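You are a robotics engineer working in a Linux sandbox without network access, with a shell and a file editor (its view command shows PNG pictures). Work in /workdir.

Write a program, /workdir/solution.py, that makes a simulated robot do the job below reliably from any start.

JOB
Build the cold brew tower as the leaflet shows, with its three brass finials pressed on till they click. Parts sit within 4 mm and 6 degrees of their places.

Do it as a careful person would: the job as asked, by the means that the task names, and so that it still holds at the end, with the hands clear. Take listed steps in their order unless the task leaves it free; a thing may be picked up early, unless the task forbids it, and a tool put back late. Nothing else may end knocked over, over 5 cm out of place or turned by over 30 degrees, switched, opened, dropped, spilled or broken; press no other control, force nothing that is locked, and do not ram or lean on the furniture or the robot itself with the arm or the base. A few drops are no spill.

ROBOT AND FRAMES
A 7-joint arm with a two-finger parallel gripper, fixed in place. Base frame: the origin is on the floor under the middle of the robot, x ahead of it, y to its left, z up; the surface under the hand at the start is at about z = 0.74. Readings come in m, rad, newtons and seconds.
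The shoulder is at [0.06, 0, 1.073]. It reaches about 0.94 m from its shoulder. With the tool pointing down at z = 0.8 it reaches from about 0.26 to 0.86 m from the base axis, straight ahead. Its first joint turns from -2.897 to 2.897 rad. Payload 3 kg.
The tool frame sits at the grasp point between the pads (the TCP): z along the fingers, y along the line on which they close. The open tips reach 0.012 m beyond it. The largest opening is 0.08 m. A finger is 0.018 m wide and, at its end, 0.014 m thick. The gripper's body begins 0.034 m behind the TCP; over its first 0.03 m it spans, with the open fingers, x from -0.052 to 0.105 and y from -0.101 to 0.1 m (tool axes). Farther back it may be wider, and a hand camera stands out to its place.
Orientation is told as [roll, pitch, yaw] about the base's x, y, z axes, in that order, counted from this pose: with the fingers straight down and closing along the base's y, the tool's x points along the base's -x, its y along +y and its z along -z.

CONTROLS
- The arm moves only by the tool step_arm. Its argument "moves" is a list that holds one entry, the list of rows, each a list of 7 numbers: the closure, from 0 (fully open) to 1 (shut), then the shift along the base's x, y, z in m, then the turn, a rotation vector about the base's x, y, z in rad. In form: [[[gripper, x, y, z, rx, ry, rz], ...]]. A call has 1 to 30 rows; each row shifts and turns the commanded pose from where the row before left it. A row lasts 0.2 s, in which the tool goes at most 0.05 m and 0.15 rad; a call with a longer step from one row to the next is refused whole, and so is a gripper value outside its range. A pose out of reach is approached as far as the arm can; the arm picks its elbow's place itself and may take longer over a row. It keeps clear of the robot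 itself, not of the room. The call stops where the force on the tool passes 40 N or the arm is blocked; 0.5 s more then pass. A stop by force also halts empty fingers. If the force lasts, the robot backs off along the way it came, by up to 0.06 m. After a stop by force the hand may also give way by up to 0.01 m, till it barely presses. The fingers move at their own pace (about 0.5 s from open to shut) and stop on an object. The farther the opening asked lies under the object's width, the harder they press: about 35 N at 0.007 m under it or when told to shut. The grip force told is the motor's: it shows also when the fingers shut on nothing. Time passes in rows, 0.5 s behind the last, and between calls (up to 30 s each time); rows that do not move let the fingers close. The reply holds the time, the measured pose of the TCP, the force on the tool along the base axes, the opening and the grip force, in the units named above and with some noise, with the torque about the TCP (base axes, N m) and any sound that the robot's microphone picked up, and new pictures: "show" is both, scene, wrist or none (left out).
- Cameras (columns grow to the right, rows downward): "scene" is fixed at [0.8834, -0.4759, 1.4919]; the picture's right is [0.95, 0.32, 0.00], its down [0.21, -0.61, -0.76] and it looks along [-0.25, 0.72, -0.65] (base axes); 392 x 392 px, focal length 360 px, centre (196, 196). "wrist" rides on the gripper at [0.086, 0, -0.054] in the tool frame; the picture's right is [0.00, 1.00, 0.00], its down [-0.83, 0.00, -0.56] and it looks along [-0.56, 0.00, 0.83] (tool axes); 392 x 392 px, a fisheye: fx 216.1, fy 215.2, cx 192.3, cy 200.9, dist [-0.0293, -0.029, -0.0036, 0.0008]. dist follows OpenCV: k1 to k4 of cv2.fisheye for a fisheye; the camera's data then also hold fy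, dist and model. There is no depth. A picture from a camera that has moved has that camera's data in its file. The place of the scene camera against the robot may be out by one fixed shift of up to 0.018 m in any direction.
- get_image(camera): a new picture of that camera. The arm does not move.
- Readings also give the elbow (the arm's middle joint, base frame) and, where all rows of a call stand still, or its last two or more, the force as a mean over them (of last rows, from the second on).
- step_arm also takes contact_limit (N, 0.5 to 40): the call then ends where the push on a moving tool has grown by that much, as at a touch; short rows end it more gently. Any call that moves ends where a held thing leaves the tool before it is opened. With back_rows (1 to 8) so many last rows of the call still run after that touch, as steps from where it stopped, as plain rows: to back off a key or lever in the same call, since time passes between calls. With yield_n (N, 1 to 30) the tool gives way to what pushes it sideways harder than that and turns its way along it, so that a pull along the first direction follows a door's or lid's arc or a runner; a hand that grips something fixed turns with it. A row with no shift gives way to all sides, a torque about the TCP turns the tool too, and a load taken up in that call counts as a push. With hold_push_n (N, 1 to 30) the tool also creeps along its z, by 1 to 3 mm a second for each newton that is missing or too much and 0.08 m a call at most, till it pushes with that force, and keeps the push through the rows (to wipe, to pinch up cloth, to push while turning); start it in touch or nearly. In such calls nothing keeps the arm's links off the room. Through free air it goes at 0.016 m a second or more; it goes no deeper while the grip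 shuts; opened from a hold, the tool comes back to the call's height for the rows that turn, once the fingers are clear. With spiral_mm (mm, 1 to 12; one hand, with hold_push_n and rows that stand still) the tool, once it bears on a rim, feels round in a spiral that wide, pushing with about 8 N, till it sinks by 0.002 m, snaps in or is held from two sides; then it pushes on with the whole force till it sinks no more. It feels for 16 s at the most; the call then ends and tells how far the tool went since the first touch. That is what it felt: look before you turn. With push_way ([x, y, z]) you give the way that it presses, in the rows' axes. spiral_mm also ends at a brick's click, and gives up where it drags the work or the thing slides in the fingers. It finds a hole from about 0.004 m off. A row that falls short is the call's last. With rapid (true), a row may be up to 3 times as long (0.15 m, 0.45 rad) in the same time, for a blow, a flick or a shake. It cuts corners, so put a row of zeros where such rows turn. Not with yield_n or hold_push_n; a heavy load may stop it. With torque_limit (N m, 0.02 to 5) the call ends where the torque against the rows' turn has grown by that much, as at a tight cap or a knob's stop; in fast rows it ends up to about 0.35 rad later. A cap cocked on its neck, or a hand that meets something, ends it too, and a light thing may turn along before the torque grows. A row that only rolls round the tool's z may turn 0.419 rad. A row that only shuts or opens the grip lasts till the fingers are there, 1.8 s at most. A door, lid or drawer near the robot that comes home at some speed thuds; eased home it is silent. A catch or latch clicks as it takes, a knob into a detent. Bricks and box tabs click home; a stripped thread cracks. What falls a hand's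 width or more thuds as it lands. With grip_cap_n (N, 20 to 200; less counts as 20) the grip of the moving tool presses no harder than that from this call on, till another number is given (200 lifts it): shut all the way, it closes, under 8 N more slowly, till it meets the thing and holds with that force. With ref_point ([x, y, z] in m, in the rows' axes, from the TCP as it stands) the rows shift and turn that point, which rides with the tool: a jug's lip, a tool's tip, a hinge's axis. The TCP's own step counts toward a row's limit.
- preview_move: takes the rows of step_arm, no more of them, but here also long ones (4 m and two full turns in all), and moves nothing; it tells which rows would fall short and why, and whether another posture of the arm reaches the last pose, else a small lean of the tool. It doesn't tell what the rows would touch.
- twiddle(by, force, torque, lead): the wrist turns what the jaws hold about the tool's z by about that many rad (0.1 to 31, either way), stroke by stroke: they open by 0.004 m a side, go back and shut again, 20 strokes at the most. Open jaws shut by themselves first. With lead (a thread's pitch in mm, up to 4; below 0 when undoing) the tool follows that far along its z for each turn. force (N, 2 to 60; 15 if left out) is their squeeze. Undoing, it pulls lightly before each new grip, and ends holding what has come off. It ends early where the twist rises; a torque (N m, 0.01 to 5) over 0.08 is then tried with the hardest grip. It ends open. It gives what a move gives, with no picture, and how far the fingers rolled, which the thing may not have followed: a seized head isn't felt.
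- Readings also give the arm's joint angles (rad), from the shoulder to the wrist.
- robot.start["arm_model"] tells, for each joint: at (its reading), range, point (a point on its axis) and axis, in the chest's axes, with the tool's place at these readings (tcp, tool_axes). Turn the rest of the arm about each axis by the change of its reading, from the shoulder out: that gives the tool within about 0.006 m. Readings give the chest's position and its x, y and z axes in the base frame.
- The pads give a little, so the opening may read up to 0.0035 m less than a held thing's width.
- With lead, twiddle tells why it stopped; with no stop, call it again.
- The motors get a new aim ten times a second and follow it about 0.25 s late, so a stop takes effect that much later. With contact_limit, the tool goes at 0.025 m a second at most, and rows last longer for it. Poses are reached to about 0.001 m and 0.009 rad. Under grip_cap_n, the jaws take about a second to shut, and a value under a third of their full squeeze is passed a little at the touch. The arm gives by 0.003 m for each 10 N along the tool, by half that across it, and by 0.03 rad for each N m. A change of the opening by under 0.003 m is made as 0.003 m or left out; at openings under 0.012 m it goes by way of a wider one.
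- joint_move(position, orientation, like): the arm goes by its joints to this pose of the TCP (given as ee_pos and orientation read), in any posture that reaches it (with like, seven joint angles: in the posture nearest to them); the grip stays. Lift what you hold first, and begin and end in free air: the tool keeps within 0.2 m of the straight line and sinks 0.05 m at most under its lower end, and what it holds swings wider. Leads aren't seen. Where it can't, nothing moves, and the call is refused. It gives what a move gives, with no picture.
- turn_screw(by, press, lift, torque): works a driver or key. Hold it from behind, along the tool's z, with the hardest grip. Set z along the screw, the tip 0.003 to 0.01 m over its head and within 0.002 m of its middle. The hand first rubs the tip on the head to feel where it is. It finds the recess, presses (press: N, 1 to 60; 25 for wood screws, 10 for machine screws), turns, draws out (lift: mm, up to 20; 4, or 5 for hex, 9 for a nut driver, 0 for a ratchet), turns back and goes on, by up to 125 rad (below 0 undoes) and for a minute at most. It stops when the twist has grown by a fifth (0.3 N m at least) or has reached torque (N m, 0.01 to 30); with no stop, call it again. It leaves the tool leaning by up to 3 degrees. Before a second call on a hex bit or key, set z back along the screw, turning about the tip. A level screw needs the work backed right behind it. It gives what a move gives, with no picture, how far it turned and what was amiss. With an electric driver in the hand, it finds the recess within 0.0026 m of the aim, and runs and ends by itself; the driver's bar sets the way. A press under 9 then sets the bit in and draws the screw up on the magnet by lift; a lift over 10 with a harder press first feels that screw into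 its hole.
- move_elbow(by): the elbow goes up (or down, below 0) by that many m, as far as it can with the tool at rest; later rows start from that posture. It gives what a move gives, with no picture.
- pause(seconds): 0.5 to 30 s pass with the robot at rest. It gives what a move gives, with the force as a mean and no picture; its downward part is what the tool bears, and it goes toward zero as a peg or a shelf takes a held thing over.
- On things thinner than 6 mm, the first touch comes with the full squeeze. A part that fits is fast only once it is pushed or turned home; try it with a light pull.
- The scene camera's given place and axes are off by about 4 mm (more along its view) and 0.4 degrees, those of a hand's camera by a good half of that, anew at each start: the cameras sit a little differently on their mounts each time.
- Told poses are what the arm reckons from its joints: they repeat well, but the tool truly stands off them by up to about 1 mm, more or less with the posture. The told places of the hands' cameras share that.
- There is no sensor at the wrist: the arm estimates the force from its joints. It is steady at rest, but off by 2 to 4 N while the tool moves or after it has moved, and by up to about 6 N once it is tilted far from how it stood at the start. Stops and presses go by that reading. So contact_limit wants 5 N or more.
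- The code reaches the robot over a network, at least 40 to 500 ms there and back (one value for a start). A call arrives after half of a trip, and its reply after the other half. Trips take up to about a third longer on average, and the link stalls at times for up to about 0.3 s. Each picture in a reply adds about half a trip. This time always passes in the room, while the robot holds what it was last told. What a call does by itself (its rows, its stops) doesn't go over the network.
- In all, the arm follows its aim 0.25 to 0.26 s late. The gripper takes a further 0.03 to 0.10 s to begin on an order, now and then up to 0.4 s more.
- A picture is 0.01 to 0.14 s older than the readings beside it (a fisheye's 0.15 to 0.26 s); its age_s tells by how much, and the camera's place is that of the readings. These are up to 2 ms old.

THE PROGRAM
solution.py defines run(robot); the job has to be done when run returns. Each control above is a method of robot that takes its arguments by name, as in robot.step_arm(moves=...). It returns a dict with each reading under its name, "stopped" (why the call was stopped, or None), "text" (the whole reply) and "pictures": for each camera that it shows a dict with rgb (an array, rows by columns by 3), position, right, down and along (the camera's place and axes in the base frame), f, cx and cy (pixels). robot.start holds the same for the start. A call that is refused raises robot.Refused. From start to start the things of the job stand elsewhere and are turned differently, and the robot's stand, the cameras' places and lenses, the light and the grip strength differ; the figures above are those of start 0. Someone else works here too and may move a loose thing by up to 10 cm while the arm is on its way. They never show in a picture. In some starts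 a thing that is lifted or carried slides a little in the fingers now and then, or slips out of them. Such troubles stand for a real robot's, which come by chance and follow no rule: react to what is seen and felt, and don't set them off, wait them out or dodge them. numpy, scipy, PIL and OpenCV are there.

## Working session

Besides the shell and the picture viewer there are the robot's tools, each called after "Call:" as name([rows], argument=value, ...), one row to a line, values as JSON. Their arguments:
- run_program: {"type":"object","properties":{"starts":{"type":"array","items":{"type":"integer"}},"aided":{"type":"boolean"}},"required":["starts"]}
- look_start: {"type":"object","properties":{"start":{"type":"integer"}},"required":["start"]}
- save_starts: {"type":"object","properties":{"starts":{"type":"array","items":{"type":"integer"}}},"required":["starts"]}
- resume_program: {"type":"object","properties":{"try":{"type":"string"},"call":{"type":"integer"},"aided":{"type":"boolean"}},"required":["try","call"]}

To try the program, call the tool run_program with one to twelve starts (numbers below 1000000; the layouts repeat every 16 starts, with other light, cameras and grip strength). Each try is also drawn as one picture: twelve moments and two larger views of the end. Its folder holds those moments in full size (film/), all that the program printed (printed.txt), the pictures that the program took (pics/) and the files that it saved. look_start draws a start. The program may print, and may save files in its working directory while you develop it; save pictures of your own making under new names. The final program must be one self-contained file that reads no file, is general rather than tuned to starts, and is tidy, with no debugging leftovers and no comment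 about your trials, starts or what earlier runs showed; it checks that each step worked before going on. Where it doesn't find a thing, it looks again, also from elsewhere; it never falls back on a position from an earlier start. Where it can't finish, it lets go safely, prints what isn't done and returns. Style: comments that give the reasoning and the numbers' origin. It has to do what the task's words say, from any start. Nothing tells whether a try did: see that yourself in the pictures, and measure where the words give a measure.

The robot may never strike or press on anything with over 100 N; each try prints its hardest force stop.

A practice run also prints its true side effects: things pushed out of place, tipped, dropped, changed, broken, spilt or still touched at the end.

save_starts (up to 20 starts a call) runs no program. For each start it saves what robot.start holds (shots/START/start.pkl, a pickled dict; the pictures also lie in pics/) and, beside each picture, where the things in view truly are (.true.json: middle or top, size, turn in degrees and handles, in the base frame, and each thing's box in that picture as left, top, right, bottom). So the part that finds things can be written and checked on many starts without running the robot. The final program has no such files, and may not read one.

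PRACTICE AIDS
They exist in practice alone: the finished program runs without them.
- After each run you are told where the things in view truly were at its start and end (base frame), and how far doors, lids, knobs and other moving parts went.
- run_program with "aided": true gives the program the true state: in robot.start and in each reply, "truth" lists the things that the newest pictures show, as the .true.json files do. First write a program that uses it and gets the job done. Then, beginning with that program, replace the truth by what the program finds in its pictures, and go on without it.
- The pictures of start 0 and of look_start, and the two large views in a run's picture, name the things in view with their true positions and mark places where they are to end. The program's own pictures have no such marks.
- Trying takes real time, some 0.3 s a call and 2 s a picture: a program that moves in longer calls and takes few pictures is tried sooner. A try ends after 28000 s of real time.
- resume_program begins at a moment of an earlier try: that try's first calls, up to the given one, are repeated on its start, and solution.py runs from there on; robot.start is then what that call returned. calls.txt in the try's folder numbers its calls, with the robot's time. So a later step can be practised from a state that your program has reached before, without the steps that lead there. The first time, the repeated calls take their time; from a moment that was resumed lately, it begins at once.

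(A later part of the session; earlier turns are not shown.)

```bash
cd /workdir; cat src/a_shapes.py src/b_view.py
```

```text
"""Build the cold brew tower in the order of the leaflet.

The wrist camera maps the table and is calibrated on the round base.  Every
part then goes through the same cycle: look, grip, measure it in the hand,
measure its seat, lower it under a force guard, check the depth, let go and
look again.  Lengths are in metres, angles in radians, all in the base frame.
"""
from dataclasses import dataclass, replace
from functools import cached_property
from itertools import chain

import cv2
import numpy as np
from scipy.optimize import least_squares
from scipy.spatial.transform import Rotation

TABLE = 0.74                             # height of the table top
SHOULDER = np.array([0.06, 0.0, 1.073])
UP = np.array([0.0, 0.0, 1.0])
THIRDS = np.arange(3) * 2 * np.pi / 3    # the tower has three-fold symmetry


class Trouble(Exception):
    """A step did not work; the text says what was seen or felt."""


def turn(yaw=0.0, pitch=0.0):
    """Rotation by pitch about y, then by yaw about z."""
    c, s, cp, sp = np.cos(yaw), np.sin(yaw), np.cos(pitch), np.sin(pitch)
    return np.array([[c * cp, -s, c * sp], [s * cp, c, s * sp], [-sp, 0, cp]])


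def heading(angle):
    angle = np.asarray(angle, float)
    return np.stack([np.cos(angle), np.sin(angle), 0 * angle], -1)


def wrap(angle, period=2 * np.pi):
    return (angle + period / 2) % period - period / 2


def polar(point):
    """Distance and azimuth of a point from the shoulder's upright axis."""
    dx, dy = point[0] - SHOULDER[0], point[1] - SHOULDER[1]
    return np.hypot(dx, dy), np.arctan2(dy, dx)


def apart(a, b):
    return np.hypot(a[0] - b[0], a[1] - b[1])


# --------------------------------------------------------------------------
# The kit.  Sizes are measured from close wrist pictures of each part and from
# the jaws' opening on it.  A part's frame has its origin under its middle.
# --------------------------------------------------------------------------

SPACING = 0.0015    # between outline points: about 3 px at working distance
PITCH = 0.068       # radius of the circle on which the three posts stand
PIN = 0.0049        # radius of pins, tenons and the valve needle
POST = 0.0094       # radius of a post's wooden body


def ring(r, z, x=0.0, y=0.0):
    """Points and tangents of a level circle."""
    angles = np.linspace(0, 2 * np.pi, int(np.clip(2 * np.pi * r / SPACING, 16, 140)), False)
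    return heading(angles) * r + [x, y, z], heading(angles + np.pi / 2)


def segment(a, b):
    a, b = np.array(a, float), np.array(b, float)
    length = np.linalg.norm(b - a)
    count = int(np.clip(length / SPACING, 3, 40))
    along = (np.arange(count)[:, None] + 0.5) / count
    return a + along * (b - a), np.tile((b - a) / length, (count, 1))


@dataclass
class Shape:
    """What a kind of part looks like, what room it takes and how it is held."""
    height: float
    solid: list          # upright cylinders (x, y, r, bottom, top)
    edges: list = ()     # sharp edges, as (points, tangents)
    walls: list = ()     # cylinders (x, y, r, bottom, top) seen by their sides
    domes: list = ()     # half balls (x, y, r, z of the middle)
    width: float = 0.0   # between the pads
    tips: float = 0.0    # height of the fingertips over the part's foot
    clear: bool = False  # glass hides nothing behind it
    lies: float = None   # its lean when it lies on its side; flat parts do not

    @property
    def overlap(self):
        """How far the fingers reach down it, and so how far it can slide and still be held."""
        return self.height - self.tips

    def outline(self, eye):
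        """Points and tangents of all edges and silhouettes seen from eye."""
        curves = list(self.edges)
        for x, y, r, bottom, top in self.walls:
            toward = np.arctan2(eye[1] - y, eye[0] - x)
            if apart(eye, (x, y)) > 1.3 * r:
                aside = np.arccos(r / apart(eye, (x, y)))
                for side in heading([toward - aside, toward + aside]) * r + [x, y, 0]:
                    curves.append(segment(side + bottom * UP, side + top * UP))
        for x, y, r, z in self.domes:
            sight = eye - [x, y, z]
            distance = np.linalg.norm(sight)
            axes = np.linalg.svd(sight[None])[2][[1, 2, 0]]
            points, tangents = ring(r * np.sqrt(1 - (r / distance) ** 2), 0)
            points = points @ axes + sight * (r / distance) ** 2
            upper = points[:, 2] > 0
            curves.append((points[upper] + [x, y, z], tangents[upper] @ axes))
        return np.vstack([c[0] for c in curves]), np.vstack([c[1] for c in curves])


def post_shape(tenon, sleeve, shoulder, top):
    """A wooden body with a tenon or a brass sleeve below and a chamfered pin on top."""
    walls = [(0, 0, POST, tenon, shoulder), (0, 0, PIN, shoulder, top - 0.0015)]
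    rings = {(POST, tenon), (POST, sleeve), (POST, shoulder), (PIN, shoulder), (PIN, top - 0.0015), (0.0034, top)}
    if tenon:
        walls.append((0, 0, PIN, 0.001, tenon))
        rings.add((PIN, 0.001))
    return Shape(top, walls + [(0, 0, 0.0034, 0, top)], [ring(*size) for size in sorted(rings)], walls,
                 width=2 * POST, tips=shoulder - 0.018, lies=np.pi / 2)


def lid_shape(r, hole):
    """A flange of 9 mm on a plug; the fingertips stay just over the flange's edge."""
    flange = (0, 0, r, 0.007, 0.016)
    edges = [ring(r, 0.016), ring(r, 0.007), ring(hole, 0.016), ring(r - 0.004, 0), ring(hole, 0)]
    return Shape(0.016, [flange, (0, 0, r - 0.004, 0, 0.007)], edges, [flange], width=2 * r, tips=0.0075)


def glass_shape(r, height, band, foot):
    """A glass with walls of 3 mm and a coloured band, maybe on a narrower foot."""
    return Shape(height, [(0, 0, r, foot, height), (0, 0, 0.022, 0, foot)],
                 [ring(r, band - 0.0022), ring(r, band + 0.0022), ring(r, height), ring(r - 0.003, height)],
                 [(0, 0, r, foot, height)], width=2 * r, tips=max(height - 0.038, foot + 0.005), clear=True, lies=np.pi / 2)


def shelf_shape():
    """A ring with three arms 30 mm wide, each with a hole for a pin."""
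    top, outer, half = 0.012, 0.0405, 0.015
    edges, solid = [ring(0.0235, top)], [(0, 0, outer, 0, top)]
    rim, rim_tangents = ring(outer, top)
    bare = np.abs(wrap(np.arctan2(rim[:, 1], rim[:, 0]), THIRDS[1])) > 0.45
    edges.append((rim[bare], rim_tangents[bare]))
    for way, across in zip(heading(THIRDS), heading(THIRDS + np.pi / 2)):
        end, end_tangents = ring(half, top, *way[:2] * (PITCH - 0.0006))
        beyond = end @ way > PITCH
        edges += [ring(0.006, top, *way[:2] * PITCH), (end[beyond], end_tangents[beyond])]
        for side in (-half * across + top * UP, half * across + top * UP):
            edges.append(segment(side + outer * way, side + PITCH * way))
        solid += [(*way[:2] * r, half, 0, top) for r in (0.043, 0.055, PITCH)]
    return Shape(top, solid, edges, width=2 * half, tips=0.002)


# Places in the rack's frame: walnut posts and needle in one row at 50 mm,
# beech posts in a second row between them.  z is each part's foot.
RACK_PLACES = ([("walnut post", (x, 0.025, 0.008)) for x in (0.025, -0.025, -0.075)]
               + [("beech post", (x, -0.025, 0.024)) for x in (0.05, 0.0, -0.05)]
               + [("needle", (0.075, 0.025, 0.006))])
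RACK_CORNERS = np.array([[x * 0.1, y * 0.05, 0.024] for x, y in ((1, 1), (-1, 1), (-1, -1), (1, -1))])

SHAPES = {
    "base": Shape(0.026, [(0, 0, 0.09, 0.004, 0.026)],
                  [ring(0.09, 0.026), ring(0.09, 0.004), ring(0.03, 0.026)]
                  + [ring(0.0052, 0.026, *way[:2] * PITCH) for way in heading(THIRDS)]),
    "rack": Shape(0.024, [(x, y, r, 0, 0.024)    # its box, filled with ever smaller cylinders
                          for r, xs, ys in ((0.051, np.linspace(-0.05, 0.05, 5), (0,)), (0.026, (-0.075, 0.075), (-0.025, 0, 0.025)),
                                            (0.011, (-0.091, 0.091), (-0.041, 0.041))) for x in xs for y in ys],
                  [segment(RACK_CORNERS[i - 1], RACK_CORNERS[i]) for i in range(4)]),
    "walnut post": post_shape(0.016, 0.016, 0.136, 0.162),
    "beech post": post_shape(0.0, 0.015, 0.100, 0.122),
    "needle": Shape(0.105, [(0, 0, PIN, 0.0023, 0.104), (0, 0, 0.003, 0, 0.105)], [ring(0.0039, 0.105), ring(PIN, 0.0023)],
                    [(0, 0, PIN, 0.0023, 0.104)], width=2 * PIN, tips=0.075, lies=np.pi / 2),
    "coaster": Shape(0.016, [(0, 0, 0.0289, 0, 0.016)],
                     [ring(0.0289, 0.016), ring(0.026, 0.016), ring(0.0289, 0.0013)],
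                     [(0, 0, 0.0289, 0.001, 0.016)], width=0.058, tips=0.006),
    "carafe": glass_shape(0.025, 0.072, 0.058, 0.0),
    "grounds glass": glass_shape(0.027, 0.056, 0.046, 0.02),
    "water glass": glass_shape(0.029, 0.075, 0.065, 0.02),
    "white lid": lid_shape(0.025, 0.0079),
    "red lid": lid_shape(0.027, 0.0064),
    "blue lid": lid_shape(0.029, 0.0064),
    "filter": Shape(0.080, [(0, 0, 0.0185, 0, 0.0048), (0, 0, 0.004, 0, 0.080)],
                    [ring(0.0185, 0.0048), ring(0.004, 0.0048), ring(0.0038, 0.080)], [(0, 0, 0.004, 0.005, 0.079)],
                    width=0.008, tips=0.056, lies=1.76),
    "finial": Shape(0.024, [(0, 0, 0.0098, 0, 0.012), (0, 0, 0.0067, 0, 0.0205), (0, 0, 0.002, 0, 0.023)],
                    [ring(0.0098, 0.0013)], [(0, 0, 0.0098, 0.001, 0.012)], [(0, 0, 0.0095, 0.0138)],
                    width=0.0196, tips=0.002, lies=np.pi / 2),
    "shelf": shelf_shape(),
    "leaflet": Shape(0.26, [(0, 0, 0, 0, 0)]),
}
PERIODS = {"base": THIRDS[1], "shelf": THIRDS[1], "rack": np.pi, "leaflet": 2 * np.pi}    # all else is round


@dataclass(eq=False)
class Part:
    """One thing on the table and where it is believed to be."""
    kind: str
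    at: np.ndarray
    axes: np.ndarray
    built: bool = False     # it is a part of the tower
    racked: bool = False    # it stands in the rack
    shape: Shape = None

    def __post_init__(self):
        self.shape = self.shape or SHAPES[self.kind]

    @property
    def yaw(self):
        return np.arctan2(-self.axes[0, 1], self.axes[1, 1])

    @property
    def lean(self):
        return np.arccos(np.clip(self.axes[2, 2], -1, 1))

    @property
    def lying(self):
        return self.lean > 0.3

    @property
    def middle(self):
        return self.point([0, 0, self.shape.height / 2])

    @property
    def lowest(self):
        _, _, r, bottom, top = np.array(self.shape.solid, float).T
        return self.at[2] + (np.minimum(bottom * self.axes[2, 2], top * self.axes[2, 2]) - r * np.sin(self.lean)).min()

    def point(self, local):
        return self.at + np.asarray(local, float) @ self.axes.T

    def cylinders(self):
        """The room it takes, as upright cylinders (x, y, r, bottom, top) in the base frame."""
        if self.lying:    # a row of them along its axis
            row = np.array([(x, y, z, r) for x, y, r, bottom, top in self.shape.solid
                            for z in np.linspace(bottom, top, 2 + int((top - bottom) / max(r, 0.008)))])
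            middles, radii = self.point(row[:, :3]), row[:, 3]
            return np.c_[middles[:, :2], radii, middles[:, 2] - radii, middles[:, 2] + radii]
        solid = np.array(self.shape.solid, float)
        middles = self.point(np.c_[solid[:, :2], solid[:, 3:].mean(1)])
        half = (solid[:, 4] - solid[:, 3]) / 2
        return np.c_[middles[:, :2], solid[:, 2], middles[:, 2] - half, middles[:, 2] + half]


def resting(kind, middle, yaw=0.0, lean=0.0, floor=TABLE):
    """A part that rests on a level floor, with its top leaning toward yaw."""
    part = Part(kind, np.zeros(3), turn(yaw, lean))
    part.at = np.r_[middle[:2] - part.middle[:2], floor - (part.lowest if lean else 0)]
    return part


def cylinders_of(parts):
    return np.vstack([part.cylinders() for part in parts] + [np.zeros((0, 5))])


def as_one(group):
    """Upright parts that move together, as one part in the place of the first."""
    first, whole = group[0], Shape(0.0, [], [], [], [])
    for part in (part for part in group if not part.shape.clear):
        at, axes = (part.at - first.at) @ first.axes, first.axes.T @ part.axes
        whole.edges += [(at + points @ axes.T, tangents @ axes.T) for points, tangents in part.shape.edges]
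        for all_of_them, own in ((whole.solid, part.shape.solid), (whole.walls, part.shape.walls)):
            all_of_them += [(*(at + axes @ [x, y, 0])[:2], r, at[2] + bottom, at[2] + top) for x, y, r, bottom, top in own]
    whole.height = max(cylinder[4] for cylinder in whole.solid)
    return replace(first, shape=whole)

# --------------------------------------------------------------------------
# Pictures, and fitting the outline of a part to their edges.
# --------------------------------------------------------------------------

FINGERS_DOWN = np.diag([-1.0, 1.0, -1.0])    # tool axes at orientation [0, 0, 0]


def tool_axes(reply):
    return Rotation.from_euler("xyz", reply["orientation"]).as_matrix() @ FINGERS_DOWN


def box_corners(x, y, z):
    return np.array([[a, b, c] for a in x for b in y for c in z])


class View:
    """A picture with its camera.  mount corrects the told camera: a shift and a
    turn in the camera's own axes, and a relative change of the focal length."""

    def __init__(self, reply, camera, mount):
        self.picture = picture = reply["pictures"][camera]
        left, _, right = np.linalg.svd([picture["right"], picture["down"], picture["along"]])
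        self.told_axes = left @ right
        self.rgb = np.asarray(picture["rgb"], np.float32)
        smooth = cv2.GaussianBlur(self.rgb, (0, 0), 1.0)
        self.slopes = [cv2.Sobel(smooth, cv2.CV_32F, dx, 1 - dx, ksize=1) for dx in (1, 0)]
        self.remount(mount)
        rows, columns = np.indices(self.rgb.shape[:2])
        self.free = np.ones(rows.shape, np.uint8)
        self.free[:3] = self.free[-3:] = self.free[:, :3] = self.free[:, -3:] = 0
        if camera == "wrist":
            self.mask_hand(reply, columns - picture["cx"], rows - picture["cy"])

    def remount(self, mount):
        self.eye = self.picture["position"] + mount[:3] @ self.told_axes
        self.axes = Rotation.from_rotvec(mount[3:6]).as_matrix() @ self.told_axes
        self.focal = (1 + mount[6]) * np.array([self.picture["f"], self.picture.get("fy", self.picture["f"])])

    def mask_hand(self, reply, du, dv):
        """Blank the lens's black rim, the gripper's body and the two fingers."""
        self.free[(np.hypot(du, dv) > 210) | (dv > 144 - 0.0022 * du ** 2)] = 0
        inner = reply["opening"] / 2
        for side in (-1, 1):
            pad = box_corners((-0.011, 0.011), (inner, inner + 0.018), (-0.010, 0.014))
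            root = box_corners((-0.013, 0.013), (inner + 0.002, inner + 0.034), (-0.036,))
            corners = np.vstack([pad, root]) * [1, side, 1] @ tool_axes(reply).T + reply["ee_pos"]
            cv2.fillConvexPoly(self.free, cv2.convexHull(self.project(corners).round().astype(np.int32)), 0)

    def project(self, points):
        local = (points - self.eye) @ self.axes.T
        off = np.hypot(local[..., 0], local[..., 1]) + 1e-12
        angle = np.minimum(np.arctan2(off, local[..., 2]), 1.5)
        if self.picture.get("model") == "fisheye":
            radius = angle * np.polyval([*self.picture["dist"][::-1], 1], angle ** 2)
        else:
            radius = np.tan(angle)
        centre = [self.picture["cx"], self.picture["cy"]]
        return centre + self.focal * local[..., :2] * (radius / off)[..., None]

    def shows(self, uv):
        return sample(self.free, uv, cv2.INTER_NEAREST) > 0

    def evidence(self, uv, normal):
        """Near 1 where the colour steps across the outline; near 0 on grain, which
        makes steps of under 4 levels, and on edges that run another way."""
        right, down = (sample(slope, uv) for slope in self.slopes)
        across = ((right * normal[..., :1] + down * normal[..., 1:]) ** 2).sum(-1)
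        along = (right ** 2 + down ** 2).sum(-1) - across
        return across / (across + 4 * along + 4.0 ** 2)

    def edge_near(self, uv, normal, reach):
        """Offset along each normal to the best colour step, and its strength."""
        steps = np.arange(-reach - 1, reach + 1.01, 0.5)
        line = uv[:, None] + steps[:, None] * normal[:, None]
        tangent = normal[:, None, ::-1] * [1, -1]
        profile = np.mean([sample(self.rgb, line + k * tangent) for k in (-2, -1, 0, 1, 2)], 0)
        slope = np.linalg.norm(profile[:, 2:] - profile[:, :-2], axis=2)
        before, here, after = slope[:, :-2], slope[:, 1:-1], slope[:, 2:]
        peaks = here * (here >= before) * (here >= after)
        best = np.arange(len(uv)), (peaks * np.exp(-0.5 * (steps[2:-2] / reach) ** 2)).argmax(1)
        bend = np.minimum(before - 2 * here + after, -1e-6)[best]
        refine = np.clip(0.25 * (before - after)[best] / bend, -0.5, 0.5)
        return steps[2:-2][best[1]] + refine, peaks[best]


def sample(image, uv, how=cv2.INTER_LINEAR):
    """The image's values at pixel positions given as one or two axes of points."""
    grid = np.asarray(uv, np.float32)
    values = cv2.remap(image, grid if grid.ndim == 3 else grid[None], None, how)
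    return values if grid.ndim == 3 else values[0]


def hidden(points, eye, cylinders):
    """Which points lie behind one of the upright cylinders, seen from eye."""
    x, y, r, bottom, top = cylinders.T[:, :, None]
    way = eye - points
    # The stretch of each sight line that runs at the cylinder's height, kept
    # 0.3 mm inside it so that a cylinder does not hide its own outline.
    rise = np.where(np.abs(way[:, 2]) < 1e-6, 1e-6, way[:, 2])
    ends = (np.stack([bottom + 3e-4, top - 3e-4]) - points[:, 2]) / rise
    first, last = np.maximum(ends.min(0), 0), np.minimum(ends.max(0), 1)
    dx, dy = points[:, 0] - x, points[:, 1] - y
    nearest = np.clip(-(dx * way[:, 0] + dy * way[:, 1]) / (way[:, 0] ** 2 + way[:, 1] ** 2 + 1e-12), first, last)
    return ((first < last) & (np.hypot(dx + nearest * way[:, 0], dy + nearest * way[:, 1]) < r - 3e-4)).any(0)


def visible_outline(view, part, others):
    """Outline points of the part that the view shows, in the part's frame, and
    their normals in the picture."""
    eye = (view.eye - part.at) @ part.axes
    points, tangents = part.shape.outline(eye)
    uv = view.project(part.point(points))
    along = view.project(part.point(points + 1e-4 * tangents)) - uv
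    normals = along[:, ::-1] * [1, -1] / (np.linalg.norm(along, axis=1, keepdims=True) + 1e-12)
    seen = view.shows(uv)
    seen &= ~hidden(part.point(points), view.eye, cylinders_of(o for o in others if not o.shape.clear))
    if not part.shape.clear:
        seen &= ~hidden(points, eye, np.array(part.shape.solid, float))
    return points[seen], normals[seen]


def nudged(part, change, frame, pivot):
    """The part shifted and turned about pivot; change is told in frame's axes."""
    rotation = Rotation.from_rotvec(frame @ change[3:6]).as_matrix()
    return replace(part, at=pivot + rotation @ (part.at - pivot) + frame @ change[:3], axes=rotation @ part.axes)


def fit_edges(views, others, apply, start, spread, reaches):
    """Robust Gauss-Newton fit of an outline to the edges of some views.

    apply(values) gives the part for the unknowns; spread is how far each may
    be from zero.  Returns the values and the share of the outline that lies
    on an edge."""
    values, free = np.array(start, float), np.flatnonzero(spread)
    support = 0.0
    for reach in reaches:
        part, found = apply(values), []
        for view in views:
            points, normals = visible_outline(view, part, others)
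            if len(points):
                uv = view.project(part.point(points))
                offset, strength = view.edge_near(uv, normals, reach)
                found.append((view, points, normals, uv + offset[:, None] * normals, strength))
        if sum(len(f[1]) for f in found) < 12:
            return values, 0.0

        def misses(trial):
            moved = apply(trial)
            return np.concatenate([((view.project(moved.point(points)) - edge) * normals).sum(1)
                                   for view, points, normals, edge, _ in found])

        strength = np.concatenate([f[4] for f in found])
        trust = strength ** 2 / (strength ** 2 + 6.0 ** 2)    # grain alone makes steps of about 3 levels
        miss = misses(values)
        slopes = np.stack([(misses(values + 1e-5 * np.eye(len(values))[i]) - miss) / 1e-5 for i in free], 1)
        step = np.zeros(len(free))
        for _ in range(6):
            weight = trust / (1 + ((miss + slopes @ step) / (0.2 * reach)) ** 2)
            normal = slopes.T @ (slopes * weight[:, None]) + np.diag(spread[free] ** -2)
            step = -np.linalg.solve(normal, slopes.T @ (weight * miss) + values[free] / spread[free] ** 2)
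        values[free] += step
        evidence = np.concatenate([view.evidence(edge, normals) for view, _, normals, edge, _ in found])
        support = np.mean((np.abs(miss + slopes @ step) < 0.8) * evidence)
    return values, support


def measure(views, part, others, spread, search=(), frame=np.eye(3), pivot=None):
    """Find the part near where it is believed to be.

    spread holds the likely errors of its shift and turn in frame's axes (0 for
    none); search lists (index, values) to be tried in all combinations first.
    Returns the corrected part and the share of its outline that was found."""
    pivot = part.at if pivot is None else pivot
    starts = [np.zeros(6)]
    if search:
        cells = np.indices([len(values) for _, values in search]).reshape(len(search), -1).T
        grid = np.zeros((len(cells), 6))
        for column, (index, values) in enumerate(search):
            grid[:, index] = values[cells[:, column]]
        rotations = Rotation.from_rotvec(grid[:, 3:] @ frame.T).as_matrix().transpose(0, 2, 1)
        shifts = pivot + grid[:, None, :3] @ frame.T
        score = np.zeros(len(grid))
        for view in views:
            points, normals = visible_outline(view, part, others)
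            for some in np.array_split(np.arange(len(grid)), 1 + len(grid) // 2000) if len(points) else ():
                placed = (part.point(points) - pivot) @ rotations[some] + shifts[some]
                score[some] += view.evidence(view.project(placed), normals).sum(1)
        # Rings lie close together, so the three best distinct placings all get a fit.
        for _ in range(3):
            best = score.argmax()
            starts.append(grid[best])
            score[np.abs(cells - cells[best]).max(1) <= 1] = -1
    fits = [fit_edges(views, others, lambda v: nudged(part, v, frame, pivot), start, np.array(spread, float),
                      (3, 2, 2, 1.5, 1.5)) for start in starts]
    # A fit from the believed place wins a near tie.
    values, support = fits[np.argmax([fit[1] + 0.04 * (number == 0) for number, fit in enumerate(fits)])]
    return nudged(part, values, frame, pivot), support


def in_sight(view, part, others):
    """The share of the part's outline that the view should show."""
    whole = part.shape.outline((view.eye - part.at) @ part.axes)[0]
    return len(visible_outline(view, part, others)[0]) / len(whole)


def span(reach, step):
    return np.arange(-reach, reach + step / 2, step)


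def calibrate(views, base, others, mount, doubt):
    """Fit the wrist camera's mount and the base's place to views of the base;
    mount is the best guess so far, and doubt scales how far it may be out.
    Returns the mount, the base and the share of its outline that was found."""
    base = resting("base", base.at, base.yaw)

    def apply(values):
        for view in views:
            view.remount(mount + values[6:])
        return nudged(base, values, np.eye(3), base.at)

    # Each view is first matched on its own, as the mount may be off by 1 cm.
    marks = np.vstack([heading(THIRDS) * PITCH, heading(THIRDS + np.pi) * PITCH]) + 0.026 * UP
    search = [(0, span(0.016, 0.002)), (1, span(0.016, 0.002)), (5, span(0.08, 0.04))]
    pixels = []
    for view in views:
        found, _ = measure([view], base, others, (0.01, 0.01, 0.005, 0, 0, 0.1), search)
        pixels.append(view.project(found.point(marks)))
    # The camera sits some 3 mm and 0.3 degrees off its told place.
    spread = np.r_[0.01, 0.01, 1e-6, 1e-6, 1e-6, 0.1, doubt * np.array([0.003] * 3 + [0.005] * 3 + [0.002])]

    def misses(scaled):
        points = apply(scaled * spread).point(marks)
        return np.r_[np.ravel([view.project(points) - uv for view, uv in zip(views, pixels)]), 0.2 * scaled]

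    start = least_squares(misses, np.zeros(13), loss="soft_l1", f_scale=0.5).x * spread
    values, support = fit_edges(views, others, apply, start, spread, (2, 2, 1.5, 1.5))
    return mount + values[6:], apply(values), support
```

```bash
cd /workdir; cat src/c_map.py
```

```text
# --------------------------------------------------------------------------
# Finding things on the table, to within a few millimetres.
# --------------------------------------------------------------------------

CELL = 0.002
SEEN = 0.33            # share of an outline that must lie on edges; chance gives up to 0.27
LEAFLET_HALF = 0.21    # the leaflet is an A3 sheet that leans back by 30 degrees

RODS = ("walnut post", "beech post", "needle")
# Bigger and plainer things come first, as each find blanks out its place.
LOOSE_KINDS = ["shelf", "shelf", "red lid", "blue lid", "coaster", "white lid", "grounds glass",
               "water glass", "filter", "finial", "finial", "finial", "carafe"]


def ramp(value, low, high):
    return np.clip((value - low) / (high - low), 0, 1)


def tints(rgb):
    """Warmth (red over blue), greenness and lightness as logarithms, so that
    light and colour cast only add a constant to them."""
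    red, green, blue = np.moveaxis(np.log(rgb + 6), -1, 0)
    return np.stack([red - blue, green - (red + blue) / 2, (red + green + blue) / 3], -1)


def mean_over(image, inside, reach):
    """Mean of the image over a figure round each cell; inside(x, y) draws it."""
    kernel = inside(*np.meshgrid(*[span(CELL * np.ceil(reach / CELL), CELL)] * 2)).astype(np.float32)
    return cv2.filter2D(image.astype(np.float32), -1, kernel / kernel.sum())


def ring_mean(image, inner, outer):
    return mean_over(image, lambda x, y: (np.hypot(x, y) >= inner) & (np.hypot(x, y) <= outer), outer)


def box_mean(image, yaw, xs, ys):
    def inside(x, y):
        along, across = x * np.cos(yaw) + y * np.sin(yaw), y * np.cos(yaw) - x * np.sin(yaw)
        return (along >= xs[0]) & (along <= xs[1]) & (across >= ys[0]) & (across <= ys[1])
    return mean_over(image, inside, np.hypot(np.abs(xs).max(), np.abs(ys).max()))


class TableMap:
    """Views laid over each other as seen from straight above.  What is at the
    chosen height comes out sharp; colours are told against the table's."""

    def __init__(self, views, middle, reach):
        x, y = np.meshgrid(middle[0] + span(reach, CELL), middle[1] + span(reach, CELL))
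        self.cells = np.stack([x, y, np.full_like(x, TABLE)], -1)
        self.views = [(view, self.against_table(view)) for view in views]
        self.layers = {}

    @staticmethod
    def against_table(view):
        """The table is the one large bluish surface under the camera."""
        colours = tints(view.rgb)
        under = np.stack(np.meshgrid(span(0.6, 0.01), span(0.6, 0.01), [0.0]), -1)[:, :, 0]
        uv = view.project(under * (view.eye[2] - TABLE + 0.1) / 0.4 + [*view.eye[:2], TABLE])
        seen = sample(colours, uv)[view.shows(uv)]
        cool = np.percentile(seen[:, 0], 10)
        return colours - np.median(seen[np.abs(seen[:, 0] - cool) < 0.1], 0)

    def layer(self, height):
        """Warmth, greenness and lightness on a level plane; near views count most."""
        if height not in self.layers:
            total, weights = np.zeros(self.cells.shape, np.float32), np.zeros(self.cells.shape[:2], np.float32)
            for view, colours in self.views:
                reach = 2.5 * (view.eye[2] - TABLE)
                near = np.ix_(np.abs(self.cells[:, 0, 1] - view.eye[1]) < reach,
                              np.abs(self.cells[0, :, 0] - view.eye[0]) < reach)
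                points = self.cells[near] + height * UP
                if points.size:
                    uv = view.project(points)
                    weight = view.shows(uv) * (0.3 / np.linalg.norm(points - view.eye, axis=-1)) ** 4
                    total[near] += weight[..., None] * sample(colours, uv)
                    weights[near] += weight
            unseen = weights == 0
            total[unseen], weights[unseen] = (0.3, 0, -2), 1    # nothing in the kit is this dark
            self.layers[height] = np.moveaxis(total / weights[..., None], -1, 0)
        return self.layers[height]

    def bare(self, height=0.0):
        warm, green, light = self.layer(height)
        return ramp(np.abs(warm), 0.18, 0.09) * ramp(light, -1.2, -0.9)

    def walnut(self, height):
        warm, green, light = self.layer(height)
        return ramp(warm, 0.22, 0.4) * ramp(green, 0.0, -0.025) * ramp(green, -0.2, -0.13) * ramp(light, 0.2, 0.0)

    def band(self, signal, r):
        """How much a thin circle stands out on both sides, all the way round."""
        stands_out = []
        for middle in np.arange(8) * np.pi / 4:
            inner, on, outer = (
                mean_over(signal, lambda x, y: (np.abs(np.hypot(x, y) - radius) < 0.0014)
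                          & (np.abs(wrap(np.arctan2(y, x) - middle)) < np.pi / 8), r + 0.006)
                for radius in (r - 0.0045, r, r + 0.0045))
            stands_out.append(on - np.maximum(inner, outer))
        return np.sort(stands_out, 0)[1:-1].mean(0)

    def score(self, kind, yaw):
        """How well the kind fits at each cell: about 1 on it, about 0 elsewhere.
        The limits lie between the table's colour and that of the material."""
        if kind == "base":
            return ring_mean(self.walnut(0.026), 0, 0.085) - ring_mean(self.walnut(0.026), 0.1, 0.115)
        if kind == "shelf":
            wood = self.walnut(0.012)
            arms = np.min([box_mean(wood, yaw + third, (0.04, 0.078), (-0.012, 0.012)) for third in THIRDS], 0)
            gaps = np.mean([box_mean(wood, yaw + third, (-0.075, -0.05), (-0.02, 0.02)) for third in THIRDS], 0)
            return (arms + ring_mean(wood, 0.026, 0.038)) / 2 - (gaps + ring_mean(wood, 0, 0.014)) / 2
        if kind == "rack":
            warm, green, _ = self.layer(0.024)
            wood = ramp(warm, 0.4, 0.65) * ramp(green, -0.05, -0.01)
            return 2 * box_mean(wood, yaw, (-0.1, 0.1), (-0.05, 0.05)) - 1.6 * box_mean(wood, yaw, (-0.115, 0.115), (-0.065, 0.065))
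        if kind == "leaflet":    # the middle of its foot line, with yaw pointing into it
            warm, _, light = self.layer(0.0)
            paper = ramp(warm, 0.1, 0.2) * ramp(light, -0.05, 0.15)    # so are floor and wall, beyond the table
            return (box_mean(paper, yaw, (0, 0.03), (-LEAFLET_HALF, LEAFLET_HALF)) * (self.inland > 0.05)
                    * box_mean(self.bare(), yaw, (-0.02, 0), (-LEAFLET_HALF, LEAFLET_HALF)))
        shape = SHAPES[kind]
        r = shape.solid[0][2]
        if shape.clear:
            warm, green, _ = self.layer(round(np.mean([edge[0][0, 2] for edge in shape.edges[:2]]), 3))
            signal = {"carafe": 40 * warm, "grounds glass": 10 * warm - 20 * green,
                      "water glass": -20 * warm - 20 * green}[kind]
            green = self.layer(0.03)[1]    # the glass itself is a little greener than the table
            tint = ramp(ring_mean(green, 0, r) - np.minimum(ring_mean(green, r + 0.01, r + 0.025), 0.01), -0.004, 0.012)
            band = self.band(signal, r) * (0.2 + 0.8 * tint if kind == "carafe" else 1)
            disc = ramp(ring_mean(green, 0.012, r) - np.maximum(ring_mean(green, r + 0.004, r + 0.015), 0), 0, 0.03)
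            return (np.maximum(band, 0) + 0.5 * disc) * ramp(ring_mean(self.bare(), 0, 0.05), 0.15, 0.45)
        if shape.height > 0.1:    # only on its axis is a post wood or brass at every height
            slices = [ramp(self.layer(height)[0], 0.2, 0.4) for height in (0.025, 0.06, 0.095)]
            return (np.min([ring_mean(cut, 0, 0.7 * r) for cut in slices], 0)
                    - np.min([ring_mean(cut, r + 0.005, r + 0.012) for cut in slices], 0))
        height = {"filter": 0.004, "finial": 0.012}.get(kind, 0.016)
        warm, green, light = self.layer(height)
        pale = ramp(warm, 0.08, 0.15) * ramp(warm, 0.5, 0.35)
        material = {"red lid": ramp(warm, 0.3, 0.6) * ramp(green, -0.12, -0.2),
                    "blue lid": ramp(warm, -0.15, -0.3),
                    "coaster": ramp(warm, 0.5, 0.68) * ramp(green, -0.05, -0.015),
                    "white lid": pale * ramp(light, 0.1, 0.35),
                    "filter": pale * ramp(light, -0.5, -0.25),
                    "finial": ramp(warm, 0.35, 0.65) * ramp(green, -0.01, 0.04)}[kind]
        hole = 0.009 if kind.endswith("lid") else 0
        return (ring_mean(material, hole, r - 0.001) - ring_mean(material, r + 0.004, r + 0.012)) \
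            * ramp(ring_mean(self.bare(), r + 0.01, r + 0.03), 0.1, 0.3)

    @cached_property
    def inland(self):
        """Distance from each cell to the table's edge; negative off the table."""
        bare = cv2.morphologyEx((self.bare() > 0.5).astype(np.uint8), cv2.MORPH_OPEN, np.ones((9, 9), np.uint8))
        patches = cv2.findContours(bare, cv2.RETR_EXTERNAL, cv2.CHAIN_APPROX_SIMPLE)[0]
        top = np.zeros_like(bare)
        cv2.fillConvexPoly(top, cv2.convexHull(max(patches, key=cv2.contourArea)), 1)
        return CELL * (cv2.distanceTransform(top, cv2.DIST_L2, 5) - cv2.distanceTransform(1 - top, cv2.DIST_L2, 5))

    def room(self, cylinders):
        """Distance from each cell to the nearest of the cylinders."""
        room = np.full(self.cells.shape[:2], 1.0)
        for x, y, r, _, _ in cylinders:
            room = np.minimum(room, np.hypot(self.cells[..., 0] - x, self.cells[..., 1] - y) - r)
        return room

    def peaks(self, scores, yaws, count, length=0.0):
        """The best few distinct places for a thing so long, each with its yaw and score."""
        best, found = np.max(scores, 0), []
        for _ in range(count):
            cell = np.unravel_index(best.argmax(), best.shape)
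            yaw = yaws[np.argmax([score[cell] for score in scores])]
            found.append((self.cells[cell], yaw, best[cell]))
            axis = self.cells[cell] + span(length / 2, 0.005)[:, None] * heading(yaw)
            best[self.room([(x, y, 0.012, 0, 0) for x, y, _ in axis]) < 0] = -np.inf
        return found

    def places(self, kind, others, count, yaws=None):
        """The likeliest places for the kind that are not taken by others, with their scores."""
        yaws = np.arange(0, PERIODS.get(kind, 0.1), 0.2) if yaws is None else yaws
        allowed = self.room(cylinders_of(others)) > SHAPES[kind].solid[0][2] - 0.005
        scores = [self.score(kind, yaw) * allowed for yaw in yaws]
        return [(resting(kind, cell, yaw), score) for cell, yaw, score in self.peaks(scores, yaws, count)]

    def find(self, kind, others):
        """The best place for the kind, and its score."""
        best = self.places(kind, others, 1)[0]
        return self.places(kind, others, 1, best[0].yaw + span(0.09, 0.03))[0] if kind in PERIODS else best

    def rods(self, kind, others, count):
        """Where the newest view shows two parallel edges, as far apart as the
        sides of the kind when it lies on the table."""
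        view, shape = self.views[-1][0], SHAPES[kind]
        _, _, r, bottom, top = shape.walls[0]
        axis = self.cells + (resting(kind, SHOULDER, 0, shape.lies).middle[2] - TABLE) * UP
        tall = cylinders_of(other for other in others if other.shape.height > 0.05) + [0, 0, 0.003, 0, 0.003]
        seen = view.shows(view.project(axis)) & ~np.array([hidden(row, view.eye, tall) for row in axis])
        yaws, scores = np.arange(60) * np.pi / 60, []
        for fan in yaws.reshape(-1, 5):    # an edge's direction need only be right to 0.1 rad
            across = np.cross(heading(fan[2]), axis - view.eye)
            across *= r / np.linalg.norm(across, axis=-1, keepdims=True)
            left, right = view.project(axis + across), view.project(axis - across)
            normal = (left - right) / (np.linalg.norm(left - right, axis=-1, keepdims=True) + 1e-9)
            both = np.sqrt(view.evidence(left, normal) * view.evidence(right, normal)) * seen
            scores += [box_mean(both, yaw, np.array([-0.5, 0.5]) * (top - bottom), (-0.0011, 0.0011)) for yaw in fan]
        offset = (shape.height - top - bottom) / 2
        return [resting(kind, cell + offset * heading(way), way, shape.lies)
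                for cell, yaw, _ in self.peaks(scores, yaws, count, shape.height) for way in (yaw, yaw + np.pi)]

    def warmth_along(self, rod, others):
        """For the points of a rod's axis that the views show: 1 where the colour is
        that of wood or brass, -1 where it is the table's."""
        axis, signs = rod.point(np.arange(0.001, rod.shape.height, SPACING)[:, None] * UP), []
        for view, colours in self.views:
            seen = view.shows(view.project(axis)) & ~hidden(axis, view.eye, cylinders_of(others))
            signs.append(2 * ramp(sample(colours, view.project(axis))[seen, 0], 0.08, 0.25) - 1)
        return np.concatenate(signs)


def fit_standing(views, part, others, reach):
    """Measure a part that stands on a known floor, so far from where it is believed."""
    turns = part.kind in PERIODS
    search = [(0, span(reach, 0.002)), (1, span(reach, 0.002))] + [(5, span(0.12, 0.04))] * turns
    return measure(views, part, others, (0.01, 0.01, 0.0006, 0, 0, 0.1 * turns), search)


def fit_lying(views, part, others):
    """Measure a part that lies flat; its ends are known less well than its sides."""
    search = [(0, span(0.25 * part.shape.height, 0.0025)), (1, span(0.006, 0.002)), (5, span(0.015, 0.003) / part.shape.height)]
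    return measure(views, part, others, (0.02, 0.004, 0.0006, 0, 0, 0.2), search, turn(part.yaw), part.middle)


def fit_propped(views, part, others):
    """Measure a rod that only seems to lie flat in the newest view.  It may be
    anywhere in the plane of sight, as on the base or against the rack."""
    along, sight = part.axes[:, 2], views[-1].eye - part.middle
    across = np.cross(sight, along) / np.linalg.norm(np.cross(sight, along))
    part = replace(part, at=part.at + 0.03 * sight / sight[2])
    search = [(0, span(0.032, 0.004)), (2, span(0.032, 0.004)), (4, span(0.6, 0.05))]
    found, support = measure(views, part, others, (0.03, 0.004, 0.03, 0, 0.5, 0.1), search,
                             np.c_[along, across, np.cross(along, across)], part.middle)
    return replace(found, axes=turn(np.arctan2(found.axes[1, 2], found.axes[0, 2]), found.lean)), support


def can_be(part, others):
    """Whether a part could rest so.  A known part may have lent it its edges, and
    then the two are in one place.  A lying part cannot run through another, and
    a propped one needs something to lean on."""
    x, y, r, bottom, top = cylinders_of(other for other in others if other.shape.clear == part.shape.clear).T
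    axis = part.point(np.linspace(0, part.shape.height, 21)[:, None] * UP)
    out = np.hypot(axis[:, :1] - x, axis[:, 1:2] - y) - r
    over = np.maximum(axis[:, 2:] - top, bottom - axis[:, 2:])
    if (np.maximum(out + 0.2 * r, over)[10] < 0).any() or part.lowest < TABLE - 0.004:
        return False
    flat = abs(part.lean - (part.shape.lies or 0)) < 0.03 and part.lowest < TABLE + 0.004
    return not part.lying or 0 < np.maximum(out, over).min() < (1 if flat else part.shape.width / 2 + 0.004)


def recognise(views, part, others, middle, reach, guesses):
    """The pose of the part that puts most of its outline on edges, and the share
    that does.  Guesses are tried, and what the map shows round the middle."""
    table, shape = TableMap(views, middle, reach), part.shape
    fits = [fit_lying(views, guess, others) if guess.lying else fit_standing(views, guess, others, 0.016) for guess in guesses]
    for place, _ in table.places(part.kind, others, 3):
        yaw = part.yaw + wrap(place.yaw - part.yaw, PERIODS[part.kind]) if part.kind in PERIODS else 0.0
        fits.append(fit_standing(views, replace(place, axes=turn(yaw), shape=shape), others, 0.008))
        if part.kind == "finial":    # it is as broad as long, so its colour shows it either way
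            fits += [fit_lying(views, resting("finial", place.at, way, shape.lies), others) for way in np.arange(8) * np.pi / 4]
    for rod in table.rods(part.kind, others, 3) if shape.lies and part.kind != "finial" else ():
        fits.append(fit_lying(views, rod, others))
        if len(views) > 1 and not shape.clear:
            # More freedom always fits a little better, so it has to win clearly.
            found, support = fit_propped(views, rod, others)
            fits.append((found, support - 0.06))
    rated = [(10.0, (part, 0.0))]    # under 10 points more than chance prove nothing
    for found, support in (fit for fit in fits if can_be(fit[0], others)):
        points = sum(len(visible_outline(view, found, others)[0]) for view in views)
        if part.kind in RODS and points:
            # Their edges are weak in their own shadow.  Their colour makes up for
            # that, and tells the long pin from the short tenon.
            support += 0.4 * table.warmth_along(found, others).sum() / points - 0.06
        rated.append(((support - SEEN) * points, (found, support)))
    DEV.rated(rated)  #dev
    return max(rated, key=lambda rating: rating[0])[1]
```

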